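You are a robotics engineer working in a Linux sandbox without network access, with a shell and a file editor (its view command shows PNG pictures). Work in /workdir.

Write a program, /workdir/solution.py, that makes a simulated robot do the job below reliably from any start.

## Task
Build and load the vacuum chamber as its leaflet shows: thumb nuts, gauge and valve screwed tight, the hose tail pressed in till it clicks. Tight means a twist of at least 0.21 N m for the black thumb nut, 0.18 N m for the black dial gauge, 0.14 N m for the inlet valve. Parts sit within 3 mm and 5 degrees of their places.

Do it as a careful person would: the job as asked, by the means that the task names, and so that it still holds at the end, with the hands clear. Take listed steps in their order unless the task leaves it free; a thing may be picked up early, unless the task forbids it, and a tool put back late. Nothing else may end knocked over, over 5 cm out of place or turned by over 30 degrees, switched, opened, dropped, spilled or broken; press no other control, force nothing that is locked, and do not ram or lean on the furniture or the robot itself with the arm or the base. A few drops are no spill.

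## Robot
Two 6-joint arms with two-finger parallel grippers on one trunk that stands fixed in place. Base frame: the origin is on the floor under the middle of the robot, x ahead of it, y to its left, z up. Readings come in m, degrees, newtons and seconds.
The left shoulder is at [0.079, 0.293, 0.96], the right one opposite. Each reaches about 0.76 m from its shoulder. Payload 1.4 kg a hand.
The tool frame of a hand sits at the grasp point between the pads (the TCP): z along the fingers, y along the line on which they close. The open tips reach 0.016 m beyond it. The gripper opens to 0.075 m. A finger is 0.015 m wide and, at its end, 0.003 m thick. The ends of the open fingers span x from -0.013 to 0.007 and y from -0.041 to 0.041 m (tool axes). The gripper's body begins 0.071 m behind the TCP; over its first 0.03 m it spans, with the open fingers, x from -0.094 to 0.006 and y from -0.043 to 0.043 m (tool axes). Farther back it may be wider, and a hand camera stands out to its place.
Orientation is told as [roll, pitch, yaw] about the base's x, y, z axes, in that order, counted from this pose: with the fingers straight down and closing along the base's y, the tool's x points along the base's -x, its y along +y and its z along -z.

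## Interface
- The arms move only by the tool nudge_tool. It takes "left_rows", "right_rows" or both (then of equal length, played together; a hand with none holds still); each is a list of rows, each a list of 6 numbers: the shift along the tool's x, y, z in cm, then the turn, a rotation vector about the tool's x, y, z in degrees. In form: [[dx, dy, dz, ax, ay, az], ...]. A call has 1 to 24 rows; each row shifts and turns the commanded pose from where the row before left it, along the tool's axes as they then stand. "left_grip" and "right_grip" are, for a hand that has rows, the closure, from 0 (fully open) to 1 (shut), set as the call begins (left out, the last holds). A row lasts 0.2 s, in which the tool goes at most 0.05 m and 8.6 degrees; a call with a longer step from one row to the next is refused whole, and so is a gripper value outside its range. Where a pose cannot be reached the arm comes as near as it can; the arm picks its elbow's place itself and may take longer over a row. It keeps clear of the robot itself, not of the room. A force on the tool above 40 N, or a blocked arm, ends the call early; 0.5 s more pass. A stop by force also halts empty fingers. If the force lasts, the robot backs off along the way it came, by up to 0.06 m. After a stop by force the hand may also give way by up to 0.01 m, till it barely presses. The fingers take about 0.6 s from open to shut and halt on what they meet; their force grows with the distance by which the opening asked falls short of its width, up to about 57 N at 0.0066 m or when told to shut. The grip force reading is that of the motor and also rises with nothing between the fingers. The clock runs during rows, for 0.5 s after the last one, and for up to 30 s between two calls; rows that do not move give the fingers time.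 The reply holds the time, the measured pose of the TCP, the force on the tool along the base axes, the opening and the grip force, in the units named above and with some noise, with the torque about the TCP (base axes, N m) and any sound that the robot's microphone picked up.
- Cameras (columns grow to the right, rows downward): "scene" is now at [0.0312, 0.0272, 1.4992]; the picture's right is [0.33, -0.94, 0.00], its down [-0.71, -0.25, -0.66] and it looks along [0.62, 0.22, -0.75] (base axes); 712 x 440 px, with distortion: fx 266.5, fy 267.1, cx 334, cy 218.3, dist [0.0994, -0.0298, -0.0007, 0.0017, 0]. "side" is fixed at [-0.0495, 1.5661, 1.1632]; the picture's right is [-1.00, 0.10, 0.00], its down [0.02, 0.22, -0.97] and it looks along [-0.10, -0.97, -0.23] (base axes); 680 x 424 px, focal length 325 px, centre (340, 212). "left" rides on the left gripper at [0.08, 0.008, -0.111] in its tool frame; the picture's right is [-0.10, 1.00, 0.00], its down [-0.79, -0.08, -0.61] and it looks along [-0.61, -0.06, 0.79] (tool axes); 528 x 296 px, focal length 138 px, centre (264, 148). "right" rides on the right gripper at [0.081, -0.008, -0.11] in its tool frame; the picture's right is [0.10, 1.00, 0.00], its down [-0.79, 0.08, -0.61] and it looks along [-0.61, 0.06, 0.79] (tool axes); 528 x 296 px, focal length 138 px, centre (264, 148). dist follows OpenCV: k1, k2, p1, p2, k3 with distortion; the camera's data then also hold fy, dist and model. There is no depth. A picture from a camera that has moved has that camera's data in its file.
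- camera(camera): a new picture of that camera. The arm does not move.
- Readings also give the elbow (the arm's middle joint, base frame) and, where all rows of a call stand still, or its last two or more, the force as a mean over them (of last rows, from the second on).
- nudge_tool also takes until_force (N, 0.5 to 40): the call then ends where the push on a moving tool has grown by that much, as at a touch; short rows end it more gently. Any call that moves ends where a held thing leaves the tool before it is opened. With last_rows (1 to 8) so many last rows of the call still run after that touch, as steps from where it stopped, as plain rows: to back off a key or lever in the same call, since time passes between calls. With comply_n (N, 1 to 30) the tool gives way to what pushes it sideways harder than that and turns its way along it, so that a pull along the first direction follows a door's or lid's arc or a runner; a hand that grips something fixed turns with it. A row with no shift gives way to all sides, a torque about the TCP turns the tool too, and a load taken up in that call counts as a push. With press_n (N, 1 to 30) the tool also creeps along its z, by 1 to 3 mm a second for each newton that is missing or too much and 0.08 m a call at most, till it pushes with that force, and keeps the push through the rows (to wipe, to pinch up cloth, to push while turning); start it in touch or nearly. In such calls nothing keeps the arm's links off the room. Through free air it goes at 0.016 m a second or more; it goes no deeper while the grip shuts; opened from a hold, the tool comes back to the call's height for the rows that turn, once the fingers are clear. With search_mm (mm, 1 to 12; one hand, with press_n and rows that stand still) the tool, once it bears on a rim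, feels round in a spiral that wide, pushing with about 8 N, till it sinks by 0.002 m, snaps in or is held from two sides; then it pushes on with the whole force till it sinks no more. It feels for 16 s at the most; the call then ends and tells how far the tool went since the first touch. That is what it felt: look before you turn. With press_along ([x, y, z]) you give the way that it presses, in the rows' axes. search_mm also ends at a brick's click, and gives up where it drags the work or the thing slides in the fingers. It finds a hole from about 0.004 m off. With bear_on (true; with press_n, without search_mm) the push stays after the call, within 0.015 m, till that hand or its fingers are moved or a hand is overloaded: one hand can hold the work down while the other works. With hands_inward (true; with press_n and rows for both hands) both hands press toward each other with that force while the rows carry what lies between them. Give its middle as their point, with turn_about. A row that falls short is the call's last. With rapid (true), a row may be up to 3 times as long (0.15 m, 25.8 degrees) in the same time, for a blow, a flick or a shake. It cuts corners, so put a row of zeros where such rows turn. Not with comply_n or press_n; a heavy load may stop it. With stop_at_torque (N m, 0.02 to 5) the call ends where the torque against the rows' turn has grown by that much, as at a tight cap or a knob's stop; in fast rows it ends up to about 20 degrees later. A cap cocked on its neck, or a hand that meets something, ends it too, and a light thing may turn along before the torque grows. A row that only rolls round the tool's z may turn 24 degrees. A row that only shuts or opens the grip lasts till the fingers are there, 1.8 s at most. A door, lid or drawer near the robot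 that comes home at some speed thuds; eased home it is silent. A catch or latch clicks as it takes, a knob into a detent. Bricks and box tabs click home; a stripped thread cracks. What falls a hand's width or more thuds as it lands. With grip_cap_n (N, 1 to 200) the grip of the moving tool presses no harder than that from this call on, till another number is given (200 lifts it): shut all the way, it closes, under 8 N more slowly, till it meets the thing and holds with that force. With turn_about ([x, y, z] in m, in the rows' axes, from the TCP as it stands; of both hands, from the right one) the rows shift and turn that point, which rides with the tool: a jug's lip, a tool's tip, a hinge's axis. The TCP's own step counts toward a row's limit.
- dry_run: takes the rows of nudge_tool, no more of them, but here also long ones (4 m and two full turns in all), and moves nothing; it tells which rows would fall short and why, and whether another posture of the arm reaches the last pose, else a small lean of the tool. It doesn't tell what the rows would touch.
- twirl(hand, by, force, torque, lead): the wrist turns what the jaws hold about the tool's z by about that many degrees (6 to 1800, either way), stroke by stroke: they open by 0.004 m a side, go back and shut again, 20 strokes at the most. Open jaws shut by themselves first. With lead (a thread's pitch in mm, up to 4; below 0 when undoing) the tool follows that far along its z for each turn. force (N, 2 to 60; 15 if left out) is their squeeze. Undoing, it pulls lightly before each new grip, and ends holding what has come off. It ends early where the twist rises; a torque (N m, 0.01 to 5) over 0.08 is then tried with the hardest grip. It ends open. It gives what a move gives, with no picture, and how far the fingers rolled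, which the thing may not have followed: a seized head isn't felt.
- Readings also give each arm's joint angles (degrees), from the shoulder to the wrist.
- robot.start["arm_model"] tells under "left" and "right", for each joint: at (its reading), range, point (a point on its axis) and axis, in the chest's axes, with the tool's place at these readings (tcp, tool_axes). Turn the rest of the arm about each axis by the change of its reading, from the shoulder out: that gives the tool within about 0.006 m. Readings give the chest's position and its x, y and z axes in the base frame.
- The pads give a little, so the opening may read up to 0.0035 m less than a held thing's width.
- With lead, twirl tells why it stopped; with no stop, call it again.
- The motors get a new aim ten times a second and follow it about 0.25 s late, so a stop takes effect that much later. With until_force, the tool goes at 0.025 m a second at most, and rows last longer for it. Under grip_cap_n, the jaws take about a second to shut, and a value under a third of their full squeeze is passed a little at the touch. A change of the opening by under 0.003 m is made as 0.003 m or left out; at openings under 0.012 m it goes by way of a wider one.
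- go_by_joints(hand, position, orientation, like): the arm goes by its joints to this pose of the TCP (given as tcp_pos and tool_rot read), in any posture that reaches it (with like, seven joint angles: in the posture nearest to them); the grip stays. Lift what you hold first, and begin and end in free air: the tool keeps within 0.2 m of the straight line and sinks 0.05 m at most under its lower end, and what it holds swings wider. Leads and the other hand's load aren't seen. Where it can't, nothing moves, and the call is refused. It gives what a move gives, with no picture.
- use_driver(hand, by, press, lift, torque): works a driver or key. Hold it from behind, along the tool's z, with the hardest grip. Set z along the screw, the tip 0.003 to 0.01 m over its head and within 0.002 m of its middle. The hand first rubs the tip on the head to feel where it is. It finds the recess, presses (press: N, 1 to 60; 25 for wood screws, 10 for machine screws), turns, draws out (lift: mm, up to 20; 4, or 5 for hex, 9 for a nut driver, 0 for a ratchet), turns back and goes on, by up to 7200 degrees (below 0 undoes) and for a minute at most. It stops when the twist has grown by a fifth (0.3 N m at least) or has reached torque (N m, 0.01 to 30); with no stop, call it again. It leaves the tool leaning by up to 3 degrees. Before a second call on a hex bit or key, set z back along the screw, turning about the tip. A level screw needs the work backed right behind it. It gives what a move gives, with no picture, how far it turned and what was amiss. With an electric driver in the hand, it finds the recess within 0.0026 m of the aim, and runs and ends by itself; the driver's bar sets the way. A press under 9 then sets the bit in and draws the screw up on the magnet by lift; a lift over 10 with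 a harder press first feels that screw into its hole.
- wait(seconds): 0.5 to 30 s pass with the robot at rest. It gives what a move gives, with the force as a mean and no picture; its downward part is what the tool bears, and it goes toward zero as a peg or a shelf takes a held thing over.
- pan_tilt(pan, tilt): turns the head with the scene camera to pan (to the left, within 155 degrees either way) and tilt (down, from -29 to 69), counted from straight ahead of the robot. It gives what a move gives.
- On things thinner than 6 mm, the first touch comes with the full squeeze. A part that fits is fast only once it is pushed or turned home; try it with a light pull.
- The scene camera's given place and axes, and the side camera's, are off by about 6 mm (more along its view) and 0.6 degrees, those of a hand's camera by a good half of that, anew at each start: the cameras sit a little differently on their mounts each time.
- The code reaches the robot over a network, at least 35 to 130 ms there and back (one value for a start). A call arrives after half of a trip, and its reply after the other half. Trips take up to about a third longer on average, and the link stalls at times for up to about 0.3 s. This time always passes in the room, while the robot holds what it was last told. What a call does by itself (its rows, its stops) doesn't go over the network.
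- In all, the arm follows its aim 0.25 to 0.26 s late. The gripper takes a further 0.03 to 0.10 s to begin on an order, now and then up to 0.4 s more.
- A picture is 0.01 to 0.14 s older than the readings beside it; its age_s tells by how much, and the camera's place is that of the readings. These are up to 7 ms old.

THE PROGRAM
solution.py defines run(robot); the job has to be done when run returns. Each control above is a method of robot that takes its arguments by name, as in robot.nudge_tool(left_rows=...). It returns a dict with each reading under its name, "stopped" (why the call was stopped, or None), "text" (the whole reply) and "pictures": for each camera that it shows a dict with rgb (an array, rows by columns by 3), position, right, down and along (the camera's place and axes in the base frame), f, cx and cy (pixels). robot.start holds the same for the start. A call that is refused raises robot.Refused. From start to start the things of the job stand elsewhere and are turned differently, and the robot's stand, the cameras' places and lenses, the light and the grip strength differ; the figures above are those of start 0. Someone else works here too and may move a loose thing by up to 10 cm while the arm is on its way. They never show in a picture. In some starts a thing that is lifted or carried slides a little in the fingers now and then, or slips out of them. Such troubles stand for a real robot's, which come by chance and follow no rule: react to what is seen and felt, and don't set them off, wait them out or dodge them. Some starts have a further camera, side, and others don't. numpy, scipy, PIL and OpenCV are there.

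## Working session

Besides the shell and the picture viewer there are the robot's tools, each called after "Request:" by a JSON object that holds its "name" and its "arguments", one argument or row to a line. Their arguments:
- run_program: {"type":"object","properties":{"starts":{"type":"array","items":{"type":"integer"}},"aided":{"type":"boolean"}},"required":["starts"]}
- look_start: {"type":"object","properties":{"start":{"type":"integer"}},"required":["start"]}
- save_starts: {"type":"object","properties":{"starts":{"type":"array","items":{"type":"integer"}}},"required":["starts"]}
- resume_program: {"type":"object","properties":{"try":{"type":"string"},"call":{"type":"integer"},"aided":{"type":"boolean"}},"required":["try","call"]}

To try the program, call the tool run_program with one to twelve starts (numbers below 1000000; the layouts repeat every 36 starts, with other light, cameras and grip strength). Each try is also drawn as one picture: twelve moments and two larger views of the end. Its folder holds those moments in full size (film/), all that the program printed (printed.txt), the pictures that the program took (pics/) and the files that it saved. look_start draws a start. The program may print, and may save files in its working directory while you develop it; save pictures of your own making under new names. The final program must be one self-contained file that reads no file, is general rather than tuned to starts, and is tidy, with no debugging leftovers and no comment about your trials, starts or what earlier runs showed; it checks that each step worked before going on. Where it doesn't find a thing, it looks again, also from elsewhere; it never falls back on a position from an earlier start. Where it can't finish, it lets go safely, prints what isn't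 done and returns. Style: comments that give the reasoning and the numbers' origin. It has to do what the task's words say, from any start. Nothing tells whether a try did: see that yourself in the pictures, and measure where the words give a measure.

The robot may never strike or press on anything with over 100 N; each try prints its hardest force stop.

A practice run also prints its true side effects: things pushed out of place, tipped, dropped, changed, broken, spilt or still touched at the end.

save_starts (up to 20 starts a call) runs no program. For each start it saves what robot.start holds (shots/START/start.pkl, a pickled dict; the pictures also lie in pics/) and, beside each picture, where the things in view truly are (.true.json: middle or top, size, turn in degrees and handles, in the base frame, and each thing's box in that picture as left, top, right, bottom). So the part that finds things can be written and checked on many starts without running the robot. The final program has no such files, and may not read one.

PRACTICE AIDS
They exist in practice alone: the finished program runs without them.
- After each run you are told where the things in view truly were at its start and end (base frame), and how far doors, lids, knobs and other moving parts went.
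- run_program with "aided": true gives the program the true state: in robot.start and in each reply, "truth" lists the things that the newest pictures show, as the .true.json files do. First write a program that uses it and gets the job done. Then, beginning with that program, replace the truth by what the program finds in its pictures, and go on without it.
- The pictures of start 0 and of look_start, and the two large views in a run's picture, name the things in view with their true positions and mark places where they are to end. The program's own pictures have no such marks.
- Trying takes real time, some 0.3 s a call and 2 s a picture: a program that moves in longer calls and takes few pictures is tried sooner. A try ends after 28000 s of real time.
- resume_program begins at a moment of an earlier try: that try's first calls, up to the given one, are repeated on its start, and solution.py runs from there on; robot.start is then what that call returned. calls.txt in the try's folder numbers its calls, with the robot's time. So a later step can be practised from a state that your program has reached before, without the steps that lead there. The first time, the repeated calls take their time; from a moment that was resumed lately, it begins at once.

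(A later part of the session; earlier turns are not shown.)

```bash
cd /workdir && cat src/k_handling.py
```

```text
# ---------------------------------------------------------------------------
# Handling: taking a part, bringing it over its place under both hands' cameras, setting it in.
# ---------------------------------------------------------------------------

SQUEEZE = {"ring": 8, "washer": 40, "cradle": 20, "black gasket": 20, "red gasket": 20, "nut": 40,
           "sinker": 35, "gauge": 35, "valve": 35, "tube": 45}  # N; the rest take the full grip
FULL_SQUEEZE = 200
LIFT, HOVER = 26 * MM, 13 * MM
APPROACH = {"base": 40 * MM, "tube": 42 * MM}  # the fingers' way down, where it is longer than LIFT
NO_OFFSET = np.zeros(6)


def nearest_turn(T, like, symmetry):
    """T turned about its own axis, as its symmetry allows, to lie as near as it can to `like`."""
    angle = yaw_of(inverse(T) @ like)
    return T @ flat(yaw=angle - (wrapped(angle, 2 * np.pi / symmetry) if symmetry else 0))


def pushing(*forces):
    return [np.r_[force, 0, 0, 0] for force in forces]


class Seat:
    """Where a part goes: `at` in the target's axes. Heights over that, in mm: `entry`, where it first meets
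    what guides it; `rise`, from where it comes straight down; `drop`, where it is let go. It has `play` to
    each side, and its yaw matters as much as it moves a point at `lever`. It comes from `aside` of a neighbour."""

    def __init__(self, target, at, entry, rise, play, lever=0, drop=0, aside=0 * EX):
        self.target, self.expected, self.at = target, target.T, pose(at=np.array(at) * MM)
        self.entry, self.rise, self.play, self.lever, self.drop = np.array([entry, rise, play, lever, drop]) * MM
        self.aside, self.eyes = aside * MM, []  # the hands whose cameras see it

    @property
    def place(self):
        return self.target.T @ self.at

    def facing(self, T, arm):
        """T turned as near to the held part as the seat allows."""
        return nearest_turn(T, arm.part, arm.held.symmetry if self.lever else 0)


class Handling(Seeking):
    # ----- taking

    def on_table(self, thing, T=None):
        """The end of a plan at which a part lies now, or would lie at T."""
        there = thing if T is None else Thing(thing.kind, T)
        poses = [there.T] if toppled(there.T) else thing.alike(there.T)
        return poses, APPROACH.get(thing.kind, LIFT), SIDE_ROOM, self.standing([thing]) + [there]

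    def find_again(self, thing, arm, doubt=8 * MM, seen=None):
        """Look at a part from nearby; returns its pose as this arm reads it, which was `seen` last time."""
        view, correction = self.look(arm), np.eye(4)
        if thing.on_tray or thing.fitted:  # a small part's own outline tells its distance poorly
            correction, seen = self.anchored(view, self.one("tray" if thing.on_tray else "base")), None
        T = thing.T if seen is None else seen
        fit = self.sight(view, thing, T, doubt, *((0.1, 0.2) if thing.on_tray else (1.2, 5)))
        note("  sight", thing.kind, (fit.T[:3, 3] - thing.T[:3, 3]) * 1000, yaw_of(fit.T @ inverse(thing.T)) / DEG, fit.match, fit.seen)  #dev
        if fit.seen > 0.2:  # else it is hidden from here, and the grip will tell
            if fit.match < 0.35 * thing.plainness:
                raise Missing(thing)
            self.set_pose(thing, fit.T)
            T = fit.T
        T = inverse(correction) @ T
        return turned(pose(thing.T[:3, :3], T[:3, 3]), yaw_of(T @ inverse(thing.T)) * EZ)

    def reach_for(self, plan, thing, side_room=SIDE_ROOM):
        """Bring the open fingers round a part; returns its pose in the tool's axes."""
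        arm, held_at, tcp = plan.arm, inverse(thing.T) @ plan.poses[0] @ plan.grip.T, np.eye(4)
        way = upright_ways(arm, thing.T @ held_at, APPROACH.get(thing.kind, LIFT))
        self.make_room(arm, way)
        arm.set_opening(plan.grip.width + 2 * side_room)
        self.go(arm, way[-1])
        T = self.find_again(thing, arm, (25 if thing.kind in PAINT else 10) * MM)
        arm.move(arm.hover(tcp, T @ held_at, 10 * MM, aside=3.5 * MM), 0.01)
        T = self.find_again(thing, arm, seen=T)
        goal = T @ held_at
        arm.trim(tcp, goal, 0.8 * MM, 25 * MM * (thing.kind == "blank"))  # its pocket keeps a blank from turning
        if 0 < plan.grip.tip < 1 * MM:  # a thin part on a bare top: the fingertips have to rest on that
            arm.swing_to(tcp[:3, 3], goal[2, 3] + 3 * MM)
            arm.dip(tcp[:3, 3], goal[2, 3] - 5 * MM)
            goal[2, 3] = arm.tool[2, 3] + plan.grip.tip
        else:
            arm.swing_to(tcp[:3, 3], goal[2, 3])
        note("  at grasp", (arm.tool[:3, 3] - goal[:3, 3]) * 1000, turn_vector(arm.tool @ inverse(goal)) / DEG)  #dev
        if norm(arm.tool[:3, 3] - goal[:3, 3]) > 6 * MM:
            raise Failed(f"the fingers do not get round the {thing.kind}")
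        return inverse(arm.tool) @ goal @ inverse(plan.grip.T)

    def close_on(self, arm, thing, grip):
        arm.grip(0, grip_cap_n=SQUEEZE.get(thing.kind, FULL_SQUEEZE))
        note("  opening", arm.opening * 1000, arm.reading("finger_force"))  #dev
        # The pads give by up to 3.5 mm; a curved wall reads 2 mm thicker than it is.
        if not max(grip.width - 4 * MM, 1 * MM) < arm.opening < grip.width + 4 * MM:
            raise Failed(f"the fingers closed to {arm.opening / MM:.1f} mm on the {thing.kind}")

    def take(self, plan, thing):
        arm, grip, in_hand = plan.arm, plan.grip, self.reach_for(plan, thing)
        self.close_on(arm, thing, grip)
        if thing.on_tray:  # a strained hand would jam the part in its pocket
            arm.rest()
        in_hand[1, 3] -= apply(in_hand, grip.T[:3, 3])[1]  # the closing fingers centre the part between them
        arm.held, arm.in_hand, arm.as_taken, arm.grasp = thing, in_hand, in_hand, grip
        thing.taken_from, thing.on_tray, thing.fitted = (thing.T, thing.on_tray), False, False
        arm.rise(LIFT)
        self.check_hold(arm, [self.look(arm)], 0.03)

    def check_hold(self, arm, views, margin, correction=np.eye(4)):
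        """See how the part sits in the fingers; a change has to match better by `margin`.

        Between the pads a part can only slide, and swing about the line of grip.
        """
        thing, tool = arm.held, correction @ arm.tool
        if not arm.holds:
            raise Failed(f"the {thing.kind} has left the fingers")
        line, scale = tool[:3, 1], np.repeat([MM, DEG], 3)
        pads = flat(*apply(tool, 10 * MM * EZ), np.arctan2(-line[0], line[1]))  # level, with y along that line
        own = inverse(tool @ arm.as_taken) @ pads
        to_part = np.kron(np.eye(2), own[:3, :3])
        to_part[:3, 3:] = np.cross(own[:3, 3], own[:3, :3].T).T
        spread = np.diag([2, 1.5, 2, 3, 5, 3] if arm.grasp.rough else [2, 0.5, 2, 0.5, 1.5, 0.7])
        sight = unit(apply(inverse(pads), views[0].T[:3, 3]) * [1, 0, 1])
        if len(views) == 1 and thing.kind in ("washer", "ring", "nut"):  # a small outline tells little of its distance
            spread[:3, :3] -= 1.7 * np.outer(sight, sight)
        steps = np.vstack([spread[::2, ::2]] + [(*far * sight[::2], 0) for far in (3, 6) if len(views) > 1])
        spread = to_part * scale @ spread

        def best(slips, prior=None):
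            starts = [pads @ nudged(scale * [x, 0, z, 0, swing, 0]) @ inverse(pads) @ tool @ arm.in_hand
                      for x, z, swing in slips]
            return max((self.fit(views, thing, spread @ spread.T, start if prior is None else prior,
                                 (3, 2, 1.5, 1.5), start) for start in starts), key=lambda fit: fit.odds)

        fit = best([(0, 0, 0), *steps, *-steps], tool @ arm.as_taken)
        if fit.match < 0.45:
            far = best(itertools.product([0], (0, -5, -10), (-24, -16, -8, 0, 8, 16, 24)))
            if far.match > fit.match + 0.12:
                fit, arm.as_taken = far, inverse(tool) @ far.T
                note("    SLID")  #dev
        kept = self.fit(views, thing, [0.01] * 6, tool @ arm.in_hand, (1.5,))
        change = inverse(pads) @ fit.T @ inverse(tool @ arm.in_hand) @ pads  #dev
        note("    held", change[:3, 3] * 1000, turn_vector(change) / DEG, fit.match, kept.match, fit.seen, arm.opening * 1000)  #dev
        if max(fit.match, kept.match) < 0.2 * thing.plainness and fit.seen > 0.4:
            raise Failed(f"the {thing.kind} is not seen in the fingers")
        margin = 0.3 if thing.kind in ("washer", "tube") else margin  # what lies behind easily passes for their edges
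        if fit.match > max(kept.match + margin, 0.3 * thing.plainness):
            arm.in_hand = inverse(tool) @ fit.T

    # ----- lining up

    def in_seat(self, thing, seat):
        """The end of a plan at which a part is let go in its seat."""
        poses = thing.alike(lifted(seat.place, seat.drop), any_turn=not seat.lever)
        return poses, seat.rise - seat.drop, SEAT_ROOM, self.standing([thing])

    def carry(self, arm, seat):
        """Bring the held part over its seat, turned as suits the way it now sits in the fingers."""
        thing, actual = arm.held, copy.copy(arm.grasp)
        actual.T, actual.cost = inverse(arm.in_hand), -20
        plan = best_plan([arm], thing, [self.in_seat(thing, seat)], [actual, arm.grasp])
        if not plan.arm:
            raise Failed(f"the {thing.kind} can't be set in with this grip")
        mouth = lifted(plan.poses[0], seat.entry - seat.drop)
        way = upright_ways(arm, mouth @ plan.grip.T, seat.rise - seat.entry)
        tops = arm.chain.solve(np.array([shifted(arm.chain.tool(way[-1]), k * seat.aside) for k in (0, 1, 2)]))
        roomy = arm.room(tops) > DEG
        roomy[roomy] = Space(arm, self.standing()).clearance(tops[roomy], arm.opening) > 4 * MM
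        self.make_room(arm, way)
        self.go(arm, tops[max(np.flatnonzero(roomy), default=0)], 0.02)
        foot = apply(mouth, thing.corners[::max(len(thing.corners) // 12, 1)] * [1, 1, 0.3])
        other, camera = self.other(arm), arm.chain.tool(way[0]) @ arm.mount
        by_feel = seat.target.kind == "rod"
        seat.eyes = [arm, other] if not by_feel and self.watch(other, foot, camera, way) else [arm]
        self.come_over(arm, seat, self.sight_seat(arm, seat, [arm]))
        checkpoint(self, "over " + thing.kind)  #dev

    def come_over(self, arm, seat, goal):
        """Go to hover over a pose of the held part, by stages: a part that lands on something presses only lightly."""
        start, end = arm.tool, shifted(arm.hover(arm.in_hand, goal, HOVER), seat.aside)
        heights = [start[2, 3] - 40 * MM] * bool(seat.aside.any() and start[2, 3] - end[2, 3] > 50 * MM)
        for height in heights + [end[2, 3]]:
            arm.move(shifted(end, (start - end)[:3, 3] * (height - end[2, 3]) / max(start[2, 3] - end[2, 3], MM)), 0.006)
            if arm.tool[2, 3] > height + 12 * MM:
                raise Failed(f"the {arm.held.kind} meets something on its way down")

    def sight_seat(self, arm, seat, eyes):
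        """See how the held part and its seat lie; returns the seat's mouth as the arm reads it."""
        snapshot(self, seat, eyes)  #dev
        views, target, base = [self.look(hand) for hand in eyes], seat.target, self.one("base")
        correction = [self.anchored(view, base) for view in views][0]
        if target is not base:
            others = self.hiding(target, *[t for t in (base, self.one("lid")) if target.kind in ("rod", "port")])
            spread = np.array([1, 1, 0.5, 0.3, 0.3, 1]) * len(views) / 2
            fit = Fit(views, target.solids, seat.expected, spread, others, (2.5, 2, 1.5, 1.5))
            note("    target", (fit.T[:3, 3] - seat.expected[:3, 3]) * 1000, fit.match, fit.seen)  #dev
            target.T = fit.T if fit.match > 0.3 and fit.seen > 0.6 else target.T
        # Against the steel lid a single picture is faint: it has to speak clearly for a change.
        self.check_hold(arm, views, 0.15 if len(views) == 1 else 0, correction)
        return seat.facing(inverse(correction) @ lifted(seat.place, seat.entry), arm)

    def line_up(self, arm, seat, offset=NO_OFFSET, within=0.3 * MM):
        """Bring the held part to a few millimetres over its seat's mouth, shifted and turned by `offset`."""
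        point = arm.in_hand[:3, 3]
        for _ in range(7):
            mouth = self.sight_seat(arm, seat, seat.eyes)
            goal = shifted(turned(mouth, offset[3:]), offset[:3])
            miss, above = arm.landing_miss(arm.in_hand, goal), arm.part[2, 3] - goal[2, 3]
            askew = tilt_of(inverse(goal) @ arm.landing(arm.in_hand, goal))
            note("    miss", miss[:2] * 1000, miss[2] / DEG, "askew", askew / DEG, "above", above * 1000)  #dev
            wide = min(norm(miss[:2]), norm(miss[:2] + seat.aside[:2])) > 6 * MM
            if wide or abs(miss[2]) > 3 * DEG or askew > 2.5 * DEG or not 0.5 * MM < above < 2 * HOVER:
                self.come_over(arm, seat, goal)
            elif above < 8 * MM and norm(miss * [1, 1, seat.lever]) < 3 * MM:
                arm.trim(arm.in_hand, goal, max(within, seat.play / 3), seat.lever)
                return mouth
            # The wrist lifts the part as it steps outward, and lowers it as it steps inward.
            if arm.landing_miss(arm.in_hand, goal)[:2] @ unit(goal[:2, 3] - arm.chain.root[:2]) > 2 * MM:
                arm.swing_to(point, goal[2, 3] + 5 * MM)
            arm.trim(arm.in_hand, goal, 0.8 * MM, seat.lever)
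            arm.swing_to(point, goal[2, 3] + 5 * MM)
        raise Failed(f"the {arm.held.kind} does not come to rest over its seat")

    # ----- setting in and letting go

    def peck_in(self, arm, seat, pecks=9):
        """Sink the part into the mouth, and return that. While it lands on the rim, try where the hole most likely is.

        The hole is sought among guesses (x, y, z, yaw). The cameras place it to about 0.5 mm, now and then to 1.2;
        a single camera is less sure along its line of sight, and there the rim's height tells how far off it was.
        """
        depth, scale, count = min(7 * MM, seat.entry - seat.drop), np.array([1, 1, seat.lever]), 900
        sight = unit(arm.part[:3, 3] - (arm.tool @ arm.mount)[:3, 3]) * (2.0 if len(seat.eyes) == 1 else 0.5)
        guesses = (self.random.normal(size=(count, 4)) * self.random.choice([0.5, 0.5, 1.2], (count, 1))
                   + np.outer(self.random.normal(size=count), np.r_[sight, 0])) * MM / arm.held.plainness
        holes, rims, offset = guesses[:, [0, 1, 3]] * [1, 1, 0.6 * (seat.lever > 0)], [], NO_OFFSET
        odds, near = np.ones(count), np.exp(-cdist(holes, holes, "sqeuclidean") / (2 * seat.play ** 2))
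        for _ in range(pecks):
            mouth = self.line_up(arm, seat, offset)
            point, at = arm.in_hand[:3, 3], -arm.landing_miss(arm.in_hand, mouth) * scale
            rim = np.median(rims) if rims else 0.3 * MM
            for beyond in (5 * MM, depth + 2 * MM, depth + 6 * MM):
                arm.dip(point, mouth[2, 3] - beyond)
                under = mouth[2, 3] - arm.part[2, 3]
                if under > 0.65 * depth or -(0.8 if rims else 2) * MM < under - rim < 1 * MM:
                    break
            note("    under", under * 1000, "at", at * 1000, (arm.part - mouth)[:2, 3] * 1000)  #dev
            if under > 0.65 * depth:
                return mouth
            rims.append(under)
            odds *= 1 - 0.8 * np.exp(-(norm(holes - at) / seat.play) ** 4)
            # The wrist and the pads give by about 0.3 mm under a peck.
            level = np.exp(-0.5 * ((np.median(rims[:3]) - 0.3 * MM + guesses[:, 2]) / (0.6 * MM)) ** 2) + 0.01
            x, y, yaw = holes[np.argmax(near @ (odds * level))] / np.maximum(scale, 1e-6)
            offset = np.array([x, y, 0, 0, 0, yaw])
            arm.swing_to(point, mouth[2, 3] - min(under, 0) + 4.5 * MM)
        return None

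    def hook_on(self, arm, seat, back):
        """Thread a washer or a nut on its rod, from `back` mm short of it, and return the seat's mouth.

        Tipped, it lets the edge of the rod's end reach into its hole even if it is 2 mm off. Drawing the hole's
        wall against the rod then centres it, and there it is levelled.
        """
        space, point = Space(arm, self.standing()), arm.in_hand[:3, 3]

        def ease(tip):  # drawn away from the robot, it slides more readily
            q = arm.chain.solve(turned(lifted(arm.part, -HOVER), tip) @ inverse(arm.in_hand))
            return min(arm.room(q) / DEG, 8) - 2 * np.nan_to_num(space.crowding(q, arm.opening)) - 5 * tip @ arm.tool[:3, 1]

        tip = max((way * 17 * DEG * unit(arm.tool[:3, 1] * [1, 1, 0]) for way in (1, -1)), key=ease)
        ahead = unit(np.cross(EZ, tip))  # the side that is raised
        arm.move(shifted(turned(arm.part, tip), -back * MM * ahead) @ inverse(arm.in_hand), 0.015)
        mouth = self.line_up(arm, seat, np.r_[-back * MM * ahead, tip], 0.7 * MM)
        arm.dip(point, mouth[2, 3] - 4 * MM)
        if arm.part[2, 3] > mouth[2, 3] + 1.5 * MM:
            arm.dip(point, mouth[2, 3] - 5 * MM)
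        def tell(label):  #dev
            d = (arm.part - mouth)[:3, 3] * 1000  #dev
            note("    hook", label, np.array([d @ ahead, d @ unit(tip), d[2]]), "tip", tip @ arm.tool[:3, 1] / DEG, arm.reading("contact_force"))  #dev
        tell("touch")  #dev
        touch, force = arm.part[:3, 3], -2 * EZ
        if abs(touch[2] - mouth[2, 3]) > 3.3 * MM:  # whatever it rests on, that is not the rod's end
            return None
        for pull in (2.5, 4, 6):
            last, force = force, pull * ahead - 2 * EZ
            arm.move(shifted(arm.tool, 3 * MM * ahead - MM * EZ), 0.001, push=pushing(last, force), at=point)
            tell(f"swept{pull}")  #dev
            gone = arm.part[:3, 3] - touch
            if gone @ ahead > 11 * MM:
                return None
            if gone[2] < -2.5 * MM:
                break
        level = pose(mouth[:3, :3], arm.part[:3, 3] - 3 * MM * EZ)
        arm.move(level @ inverse(arm.in_hand), 0.012, push=pushing(force, 2.5 * (ahead - EZ), -2 * EZ), at=point)
        tell("level")  #dev
        level = arm.part[:3, 3]
        if touch[2] - level[2] < 3.5 * MM:
            return None
        arm.move(shifted(arm.tool, -3 * MM * ahead), push=pushing(-2 * EZ, -2 * ahead), at=point)
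        tell("tug")  #dev
        return mouth if (level - arm.part[:3, 3]) @ ahead < 7 * MM else None  # beside the rod it comes away

    def lower(self, arm, seat, mouth):
        """Go on down from the mouth, harder while the part sticks; tells whether it got there."""
        goal, point = lifted(mouth, seat.drop - seat.entry), arm.in_hand[:3, 3]
        for force in (1 if seat.drop else 2, 3, 5):
            arm.move(goal @ inverse(arm.in_hand), 0.003, push=pushing(0 * EZ, -force * EZ), at=point)
            short = arm.part[:3, 3] - goal[:3, 3]
            note("    down", short * 1000, turn_vector(arm.part @ inverse(goal)) / DEG)  #dev
            if short[2] < 2.5 * MM:
                break
        return short[2] < 2.5 * MM and norm(short[:2]) < seat.play + 4.5 * MM

    def set_in(self, arm, seat):
        if seat.drop >= seat.entry:  # the fingers can't follow it in, but it has play enough to fall into place
            mouth = self.line_up(arm, seat)
            return arm.swing_to(arm.in_hand[:3, 3], mouth[2, 3])
        over = arm.tool
        for back in (4, 7.5, 1, 5.5, None) if seat.target.kind == "rod" else [None]:
            mouth = self.hook_on(arm, seat, back) if back else self.peck_in(arm, seat)
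            if mouth is not None and self.lower(arm, seat, mouth):
                return None
            arm.rise(over[2, 3] - arm.tool[2, 3])
            arm.move(over)
        raise Failed(f"the {arm.held.kind} does not go into its seat")

    def let_go(self, arm, T, rise, side_room):
        thing, width = arm.held, arm.grasp.width
        arm.rest()
        arm.grip(width + 2 * side_room)
        thing.T, arm.held = T, None
        arm.rise(rise)

    def sits(self, thing, eyes):
        """Whether a part that was built in is seen in its place."""
        views = [self.look(hand) for hand in eyes]
        for view in views:
            self.anchored(view, self.one("base"))
        fit = max((self.fit(views, thing, (1, 1, 1.5, 1.5, 1.5, 3), reaches=(3, 2, 1.5, 1.5), start=lifted(thing.T, by * MM))
                   for by in (0, 2)), key=lambda fit: fit.match)
        note("  SITS", thing.kind, (fit.T - thing.T)[:3, 3] * 1000, turn_vector(fit.T @ inverse(thing.T)) / DEG, fit.match, fit.seen)  #dev
        return fit.match > 0.45 * thing.plainness and norm((fit.T - thing.T)[:3, 3]) < 4.5 * MM
```

```bash
cd /workdir && cat src/j_grips.py dev/tail.py dev/mock.py dev/fr.py
```

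```text
# ---------------------------------------------------------------------------
# Grips. The fingers always close level; the hand may lean about that line, which
# lengthens its reach. About 20 degrees suits the slant of the fingertips best.
# ---------------------------------------------------------------------------

PAD = np.array([(x, 0, z) for z in np.arange(-15, 16.1, 0.5) for x in np.arange(-9, 6.1, 0.5)
                if x > -6 - 1.1 * (16 - z)]) * MM
LEANS = np.array([0, 6, 12, 18, 24, 30, 36, 42, 47, 52]) * DEG
BOTH_WAYS = (0, 180)

# kind: [(where on the part, directions of closing, width there, height of the fingertips and of the
#         top of the faces they grip, how much worse this grip is than the best)], in mm and degrees
PINCHES = {
    "base": [(45 * np.array([np.cos(a * DEG), np.sin(a * DEG)]), (a, a + 180), 2.6, 14.5, 25.6, 0)
             for a in range(0, 360, 10)],
    "black gasket": [((54.2, 0), BOTH_WAYS, 11.3, tip, 4, cost) for tip, cost in ((-1.5, 0), (0.9, 3))],
    "red gasket": [((53.3, 0), BOTH_WAYS, 13, 2, 10, 0)],
    "tube": [((51.4, 0), BOTH_WAYS, 5.2, 88, 110, 0)],
    "cradle": [((x, 0), (90,), 30, 10, 20, (x / 20) ** 2) for x in (-31, -20, 0, 20, 31)] + [
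        ((x, 0), (0,), 2.4, 15.5, 20, 5) for x in (-36.3, 36.3)],
    "blank": [((0, 0), (0,), 20, 58, 80, 0), ((0, 0), (0,), 20, 66, 80, 1)],
    "sinker": [((0, 0), (90,), 30, 3, 12, 0)] + [((0, 0), range(0, 180, 15), 13, 14, 24, 1)],
    "lid": [(at, range(30, 360, 60), 26, 8, 16, 0) for at in PORTS.values()],
    "washer": [((0, 0), (0,), 22, -3.5, 2, 0), ((0, 0), (0,), 22, 0.9, 2.9, 8)],
    "nut": [((0, 0), (0,), 30, 3, 15, 0)],
    "ring": [((0, 0), (0,), 20, -1.5, 3, 0), ((0, 0), (0,), 20, 0.9, 3.9, 8)],
    "valve": [((0, 0), range(0, 360, 20), 19, 31.5, 43.7, 0)],
    "gauge": [((0, 0), (90, 270), 22, 40, 62, 0)],
    "tail": [((0, 0), (0,), 8, 13.5, 30, 0)],
}
# Further pinches for a part that has toppled: (middle, line of closing, width)
GIRTHS = {"blank": [((0, 0, z), EX, 20) for z in (12, 40)], "gauge": [((0, 0, 42), EX, 52)],
          "cradle": [((x, 0, 10), EZ, 20) for x in (12, 32)], "sinker": [((25, 0, 6), EZ, 12), ((28, 0, 6), EY, 30)],
          "nut": [((0, 0, 7.7), EZ, 15.4)], "valve": [((0, 0, 16.3), EZ, 54.7)], "tail": [((0, 0, 11), EZ, 44)]}
SIDE_ROOM, SEAT_ROOM = 8 * MM, 4 * MM  # between each open finger and the part: to take it, and to let it go


class Grip:
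    """The tool's pose T in a part's axes, with the pads' touching part centred on `at`."""

    def __init__(self, at, across, lean, width, tip, top, cost=0.0):
        R = hand_axes(across - np.pi / 2, lean)
        pad = PAD @ R.T
        height = tip * MM - pad[:, 2].min()
        touching = pad[pad[:, 2] + height < top * MM].mean(0)
        self.T = pose(R, np.r_[np.array(at) * MM - touching[:2], height])
        self.lean, self.width, self.tip = lean, width * MM, tip * MM
        self.cost, self.rough = cost + abs(lean - 20 * DEG) / (30 * DEG), False


def grips_for(kind):
    return [Grip(at, across * DEG, lean, *rest) for at, directions, *rest in PINCHES[kind]
            for across in directions for lean in LEANS]


def toppled_grips(thing, T):
    """Grips on a part that lies at T, along those of its pinches that are about level.

    Taken with the hand leaned far back, it comes upright as the hand leans forward.
    """
    pinches = [(np.r_[at, (tip + top) / 2], turn(across * DEG * EZ)[:, 0], width, cost)
               for at, directions, width, tip, top, cost in PINCHES[thing.kind] for across in directions if across < 180]
    grips, seen = [], set()
    for U, (at, line, width, cost), way in itertools.product(
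            thing.alike(T), pinches + [(*girth, 2) for girth in GIRTHS.get(thing.kind, [])], (1, -1)):
        line, side = way * U[:3, :3] @ line, unit(np.cross(EZ, way * U[:3, :3] @ line))
        frame = pose(np.column_stack([line, side, np.cross(line, side)]), apply(U, np.array(at) * MM))
        if abs(line[2]) < (0.2 if thing.symmetry else 0.1) and frame.round(3).tobytes() not in seen:
            seen.add(frame.round(3).tobytes())
            for lean, depth in itertools.product([*-LEANS[1:8], *LEANS], (3, 7)):
                grip = Grip((0, 0), 0, lean, width, -depth, depth, cost + 2 / depth + 3 * abs(line[2]))
                grip.T, grip.rough = inverse(T) @ frame @ grip.T, True
                grips.append(grip)
    return grips


def upright_ways(arm, poses, rise):
    """Joint angles (..., 5, 6) along the straight way up from tool poses."""
    poses = np.repeat(poses[..., None, :, :], 5, -3)
    poses[..., 2, 3] += rise * np.array([0, 0.2, 0.45, 0.7, 1])
    return arm.chain.solve(poses)


def way_costs(space, poses, rise, opening):
    """How poor each tool pose is, with the way up from it: inf if it is unreachable or in something."""
    q = upright_ways(space.arm, poses, rise)
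    room = space.arm.room(q).min(-1)
    costs = np.full(room.shape, np.inf)
    able = np.argwhere(room > 1.5 * DEG)
    for first in range(0, len(able), 100):
        some = tuple(able[first:first + 100].T)
        # Leaned farther than it ever has to for reach, the hand is hard to steer.
        lean = np.arctan2(-poses[some][:, 2, 0], -poses[some][:, 2, 2])
        crowding = space.crowding(q[some], opening).max(-1) + (np.maximum(lean - LEANS[-1], 0) / (8 * DEG)) ** 2
        # The wrist's sideways joint is best near its middle: there its small steps move the tip level.
        sideways = (q[some][:, 0, 4] - 90 * DEG) / (35 * DEG)
        costs[some] = np.where(crowding < 12, crowding + 8 * DEG / room[some] + sideways ** 2, np.inf)
    return costs


def overhangs(things):
    """The room under the fitted lid: a hand can't come down into it."""
    rim = SHAPES["lid"][0][0].corners / MM
    return [Thing("overhang", t.T, [Prism(rim, (-130, 0))]) for t in things if t.kind == "lid" and t.fitted]


class Plan:
    """Which arm takes a part with which grip, and the part's pose at each end."""

    def __init__(self, cost, arm=None, grip=None, poses=None):
        self.cost, self.arm, self.grip, self.poses = cost, arm, grip, poses


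def best_plan(arms, thing, ends, grips=None):
    """`ends` are (the poses that the part may have there, rise, room beside the fingers, things around)."""
    first, best = ends[0][0][0], Plan(np.inf)
    grips = grips or (toppled_grips(thing, first) if toppled(first) else grips_for(thing.kind))
    for arm, width in itertools.product(arms, {grip.width for grip in grips}):
        some = [grip for grip in grips if grip.width == width]
        costs, chosen = np.array([grip.cost for grip in some]), []
        for poses, rise, side_room, things in ends:
            live, tools = costs < best.cost, np.array(poses) @ np.array([grip.T for grip in some])[:, None]
            each = np.full(tools.shape[:2], np.inf)
            each[live] = way_costs(Space(arm, things + overhangs(things)), tools[live], rise, width + 2 * side_room)
            costs, chosen = costs + each.min(1), chosen + [np.array(poses)[each.argmin(1)]]
        if costs.min() < best.cost:
            best = Plan(costs.min(), arm, some[costs.argmin()], [poses[costs.argmin()] for poses in chosen])
    return best
import pickle, time, traceback, base64, zlib, io
np.set_printoptions(precision=2,suppress=True,linewidth=200)
LOG=[]; NOTES=[]; STATE=None; CALLS=[0]; T0=time.time()
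def _slim(r):
    r={k:v for k,v in r.items() if k not in('arm_model',) and not (k=='text' and len(LOG)==0)}
    if r.get('pictures'): r['pictures']={c:{k:v for k,v in p.items() if k!='rgb'} for c,p in r['pictures'].items()}
    return r
def _call(self,name,**arguments):
    if not LOG: LOG.append(dict(name='start',n=CALLS[0],args={},reply=_slim(self.robot.start)))
    try: reply=getattr(self.robot,name)(**arguments)
    except self.robot.Refused as refusal:
        CALLS[0]+=1; note('REFUSED',name,str(refusal)[:200]); raise Failed(f"{name} was refused: {refusal}") from None
    CALLS[0]+=1; LOG.append(dict(name=name,n=CALLS[0],args=arguments,reply=_slim(reply),wall=time.time()-T0))
    extra=[l for l in reply.get('text','').split('\n') if l and not l.startswith(('clock','left_','right_','chest','head','left joints','right joints'))]
    if extra and name!='camera': note('   ~',' | '.join(extra)[:400])
    self.readings.update(reply); self.sounds+=str(reply.get('heard') or ''); return reply
Link.call=_call
def note(*a):
    NOTES.append(f'{CALLS[0]:4d} '+' '.join(f'{x:.2f}' if isinstance(x,float) else str(x) for x in a))
    with open('notes.txt','a') as f: f.write(NOTES[-1]+'\n')
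def save_log(): pickle.dump(LOG,open('log.pkl','wb')); pickle.dump(SNAPS,open('snaps.pkl','wb'))
def guarded(f):
    def run(robot):
        try: f(robot)
        except Exception: note(traceback.format_exc()); print(traceback.format_exc()[-700:])
        finally: note('wall',time.time()-T0,'cpu',time.process_time()); save_log()
    return run
ARM_DEFAULTS={"grasp":None,"corrections":{},"astray":False}
def dump(cell):
    d={k:v for k,v in cell.__dict__.items() if k not in('link','arms','things','survey_views','first_views','all_fits') and isinstance(v,(int,float,str,list,dict,tuple,np.ndarray,type(None)))}
    ix=lambda t: None if t is None else cell.things.index(t)
    return dict(cell=d,n=CALLS[0],readings=_slim(cell.link.readings),things=[{k:v for k,v in t.__dict__.items() if k not in('solids','body','corners','bounds','symmetry','middle','size')} for t in cell.things],
        arms=[{**{k:v for k,v in a.__dict__.items() if k not in('link','chain','as_read','held','grasp')},'root':a.chain.root,'held':ix(a.held),'grasp':getattr(a,'grasp',None) and a.grasp.__dict__} for a in cell.arms])
def checkpoint(cell,label=''):
    pickle.dump(dump(cell),open(f'state_{CALLS[0]}.pkl','wb')); note('CHECKPOINT',label,'wall',round(time.time()-T0),'clock',cell.link.readings.get('clock'))
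SNAPS=[]
def snapshot(cell,seat,eyes):
    d=copy.deepcopy({k:v for k,v in dump(cell).items() if k!='readings'}); d['readings']={}
    d['seat']={**{k:copy.deepcopy(v) for k,v in seat.__dict__.items() if k not in('target','eyes')},'kind':seat.target.kind,'T':seat.target.T.copy(),'eyes':[a.side for a in eyes]}; SNAPS.append(d)
def undump(cls,robot,d):
    cell=cls.__new__(cls); cell.__dict__.update(d['cell']); cell.link=Link(robot); cell.link.readings={**d['readings'],**cell.link.readings}; CALLS[0]=d['n']; cell.things=[]; cell.arms=[]; cell.random=np.random.default_rng(0)
    for t in d['things']: cell.things.append(Thing(t['kind'],t['T'])); cell.things[-1].__dict__.update(t)
    for a in d['arms']:
        a=dict(a); arm=Arm.__new__(Arm); arm.link=cell.link; arm.chain=Chain(a['side']); arm.as_read=Chain(a['side']); arm.chain.root=a.pop('root'); arm.__dict__.update(copy.deepcopy(ARM_DEFAULTS)); arm.__dict__.update(a)
        arm.held=None if a['held'] is None else cell.things[a['held']]
        if a['grasp']: arm.grasp=Grip.__new__(Grip); arm.grasp.__dict__.update(a['grasp'])
        cell.arms.append(arm)
    return cell
def restore(cls,robot):
    return undump(cls,robot,pickle.loads(zlib.decompress(base64.b64decode(STATE)))) if STATE else None
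def fmt(T): return f'{np.round(T[:3,3]*1000,1)} yaw {yaw_of(T)/DEG:.1f} tilt {tilt_of(T)/DEG:.1f}'
"""kinematic smoke test: python dev/mock.py START [dev/tX.py]"""
exec(open('/workdir/dev/lib.py').read())
import time
S=int(sys.argv[1]); st=pickle.load(open(f'/workdir/shots/{S}/start.pkl','rb')); N=[0,0]
class Robot:
    class Refused(Exception): pass
    start=st
    def __init__(s):
        s.r=dict(st); s.q={h:np.array(st[h+'_joint angles'])[JOINTS]*DEG for h in('left','right')}; s.cmd={h:Chain(h).tool(s.q[h]) for h in s.q}; s.turns=0
    def out(s,**k): N[0]+=1; return {**s.r,'stopped':None,'text':'','pictures':st['pictures'],**k}
    def nudge_tool(s,**a):
        text=''
        for h in s.q:
            if h+'_rows' not in a: continue
            ch=Chain(h); assert 1<=len(a[h+'_rows'])<=24; N[1]+=len(a[h+'_rows'])*.2+.7
            for r in np.array(a[h+'_rows']):
                assert np.isfinite(r).all() and norm(r[:3])<=5*(3 if a.get('rapid') else 1) and norm(r[3:])<=8.6*(3 if a.get('rapid') else 1)
                s.cmd[h]=s.cmd[h]@nudged(np.r_[r[:3]/100,r[3:]*DEG]); aim=ch.solve(s.cmd[h]); s.q[h]=np.clip(s.q[h],aim-TRAIL,aim+TRAIL)
            T=ch.tool(s.q[h]); j=np.zeros(7); j[JOINTS]=s.q[h]/DEG; g=a[h+'_grip']
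            s.r.update({h+'_joint angles':list(j),h+'_tcp_pos':list(T[:3,3]),h+'_tool_rot':list(Rotation.from_matrix(T[:3,:3]@FINGERS_DOWN).as_euler('xyz',degrees=True)),h+'_opening':WIDTH[0] if g>.99 else (1-g)*.075})
            s.turns+=1; s.r[h+'_moment']=[0,0,.4 if s.turns%7>4 else .05]
        return s.out(heard='snap' if s.turns%9==0 else None)
    def camera(s,camera): return s.out()
    def pan_tilt(s,**k): return s.out()
    def wait(s,**k): return s.out()
    def go_by_joints(s,hand,**k): s.cmd[hand]=Chain(hand).tool(s.q[hand]); return s.out()
WIDTH=[0]
class Fit:
    def __init__(s,views,solids,T,*a,**k): s.T,s.match,s.seen,s.odds=T,.9,.9,1
_co=Handling.close_on
def close_on(s,arm,t,g): WIDTH[0]=g.width; _co(s,arm,t,g)
Handling.close_on=close_on
_bc=Screwing.best_crank
def best_crank(s,t,*a): k=_bc(s,t,*a); WIDTH[0]=k.grip.width; return k
Screwing.best_crank=best_crank
_lo=Handling.lower
Handling.lower=lambda s,*a:(_lo(s,*a),True)[1]
Outline.best_slide=lambda s,T,r:(np.zeros(3),1)
def survey(s):
    c=load_state('fake',S); s.things,s.front,s.left_end=c.things,c.front,c.left_end
    for a in s.arms: s.park(a)
Cell.survey=survey; Seeking.locate=lambda s,t: None
def save_log(): pass
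_note=note
def note(*a):
    if '-v' in sys.argv or (str(a[0])+' .').split()[0] in('GAVE','FAILED','Traceback','wall','DRAG','ASIDE','no'): _note(N[0],*a)
for a in sys.argv[2:]:
    if a.endswith('.py'): exec(open(a).read())
run(Robot()); print('calls',N[0],'sim s',round(N[1]))
"""collects friction samples with the true aims -> /tmp/fr.pkl"""
exec(open('/workdir/dev/lib.py').read())
import re
out=[]
for d in sorted(sum((glob.glob(f'/workdir/runs/{g}') for g in sys.argv[1:]),[])):
    run=d.split('/')[-1]; L=load_log(run); notes=open(d+'/notes.txt').read()
    ev={int(m[1]):m[2] for m in re.finditer(r'(?m)^ *(\d+) (?:PLAN|ASIDE) ([a-z ]+) (?:left|right)',notes)}; ev.update({int(m[1]):'x' for m in re.finditer(r'(?m)^ *(\d+) (?:DRAG|CRANK)',notes)})
    for side in('left','right'):
        link=FakeLink({**L[0]['reply']}); arm=Arm.__new__(Arm); arm.link,arm.side,arm.as_read=link,side,Chain(side); ch=arm.as_read; T=None; last=arm.read(); kind=None
        for l in L[1:]:
            link.readings.update(l['state']); kind=ev.get(l['n']-1,kind)
            if l['name']=='go_by_joints' and l['args']['hand']==side: T=read_tool({'h_tool_rot':l['args']['orientation'],'h_tcp_pos':l['args']['position']},'h'); last=arm.read()
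            if l['name']!='nudge_tool' or side+'_rows' not in l['args'] or T is None: continue
            A=[T]
            for r in np.array(l['args'][side+'_rows']).round(2): T=T@nudged(np.r_[r[:3]/100,r[3:]*DEG]); A.append(T)
            q=arm.read()
            if l['reply'].get('stopped') or 'out of reach' in l['reply']['text']: T=None; continue
            out.append(dict(run=run,side=side,n=l['n'],A=ch.solve(np.array(A)),q0=last,q=q,held=kind if l['args'][side+'_grip']>.99 else None,F=l['state'][side+'_contact_force'],M=l['state'][side+'_moment'])); last=q
pickle.dump(out,open('/tmp/fr.pkl','wb')); print(len(out))
```

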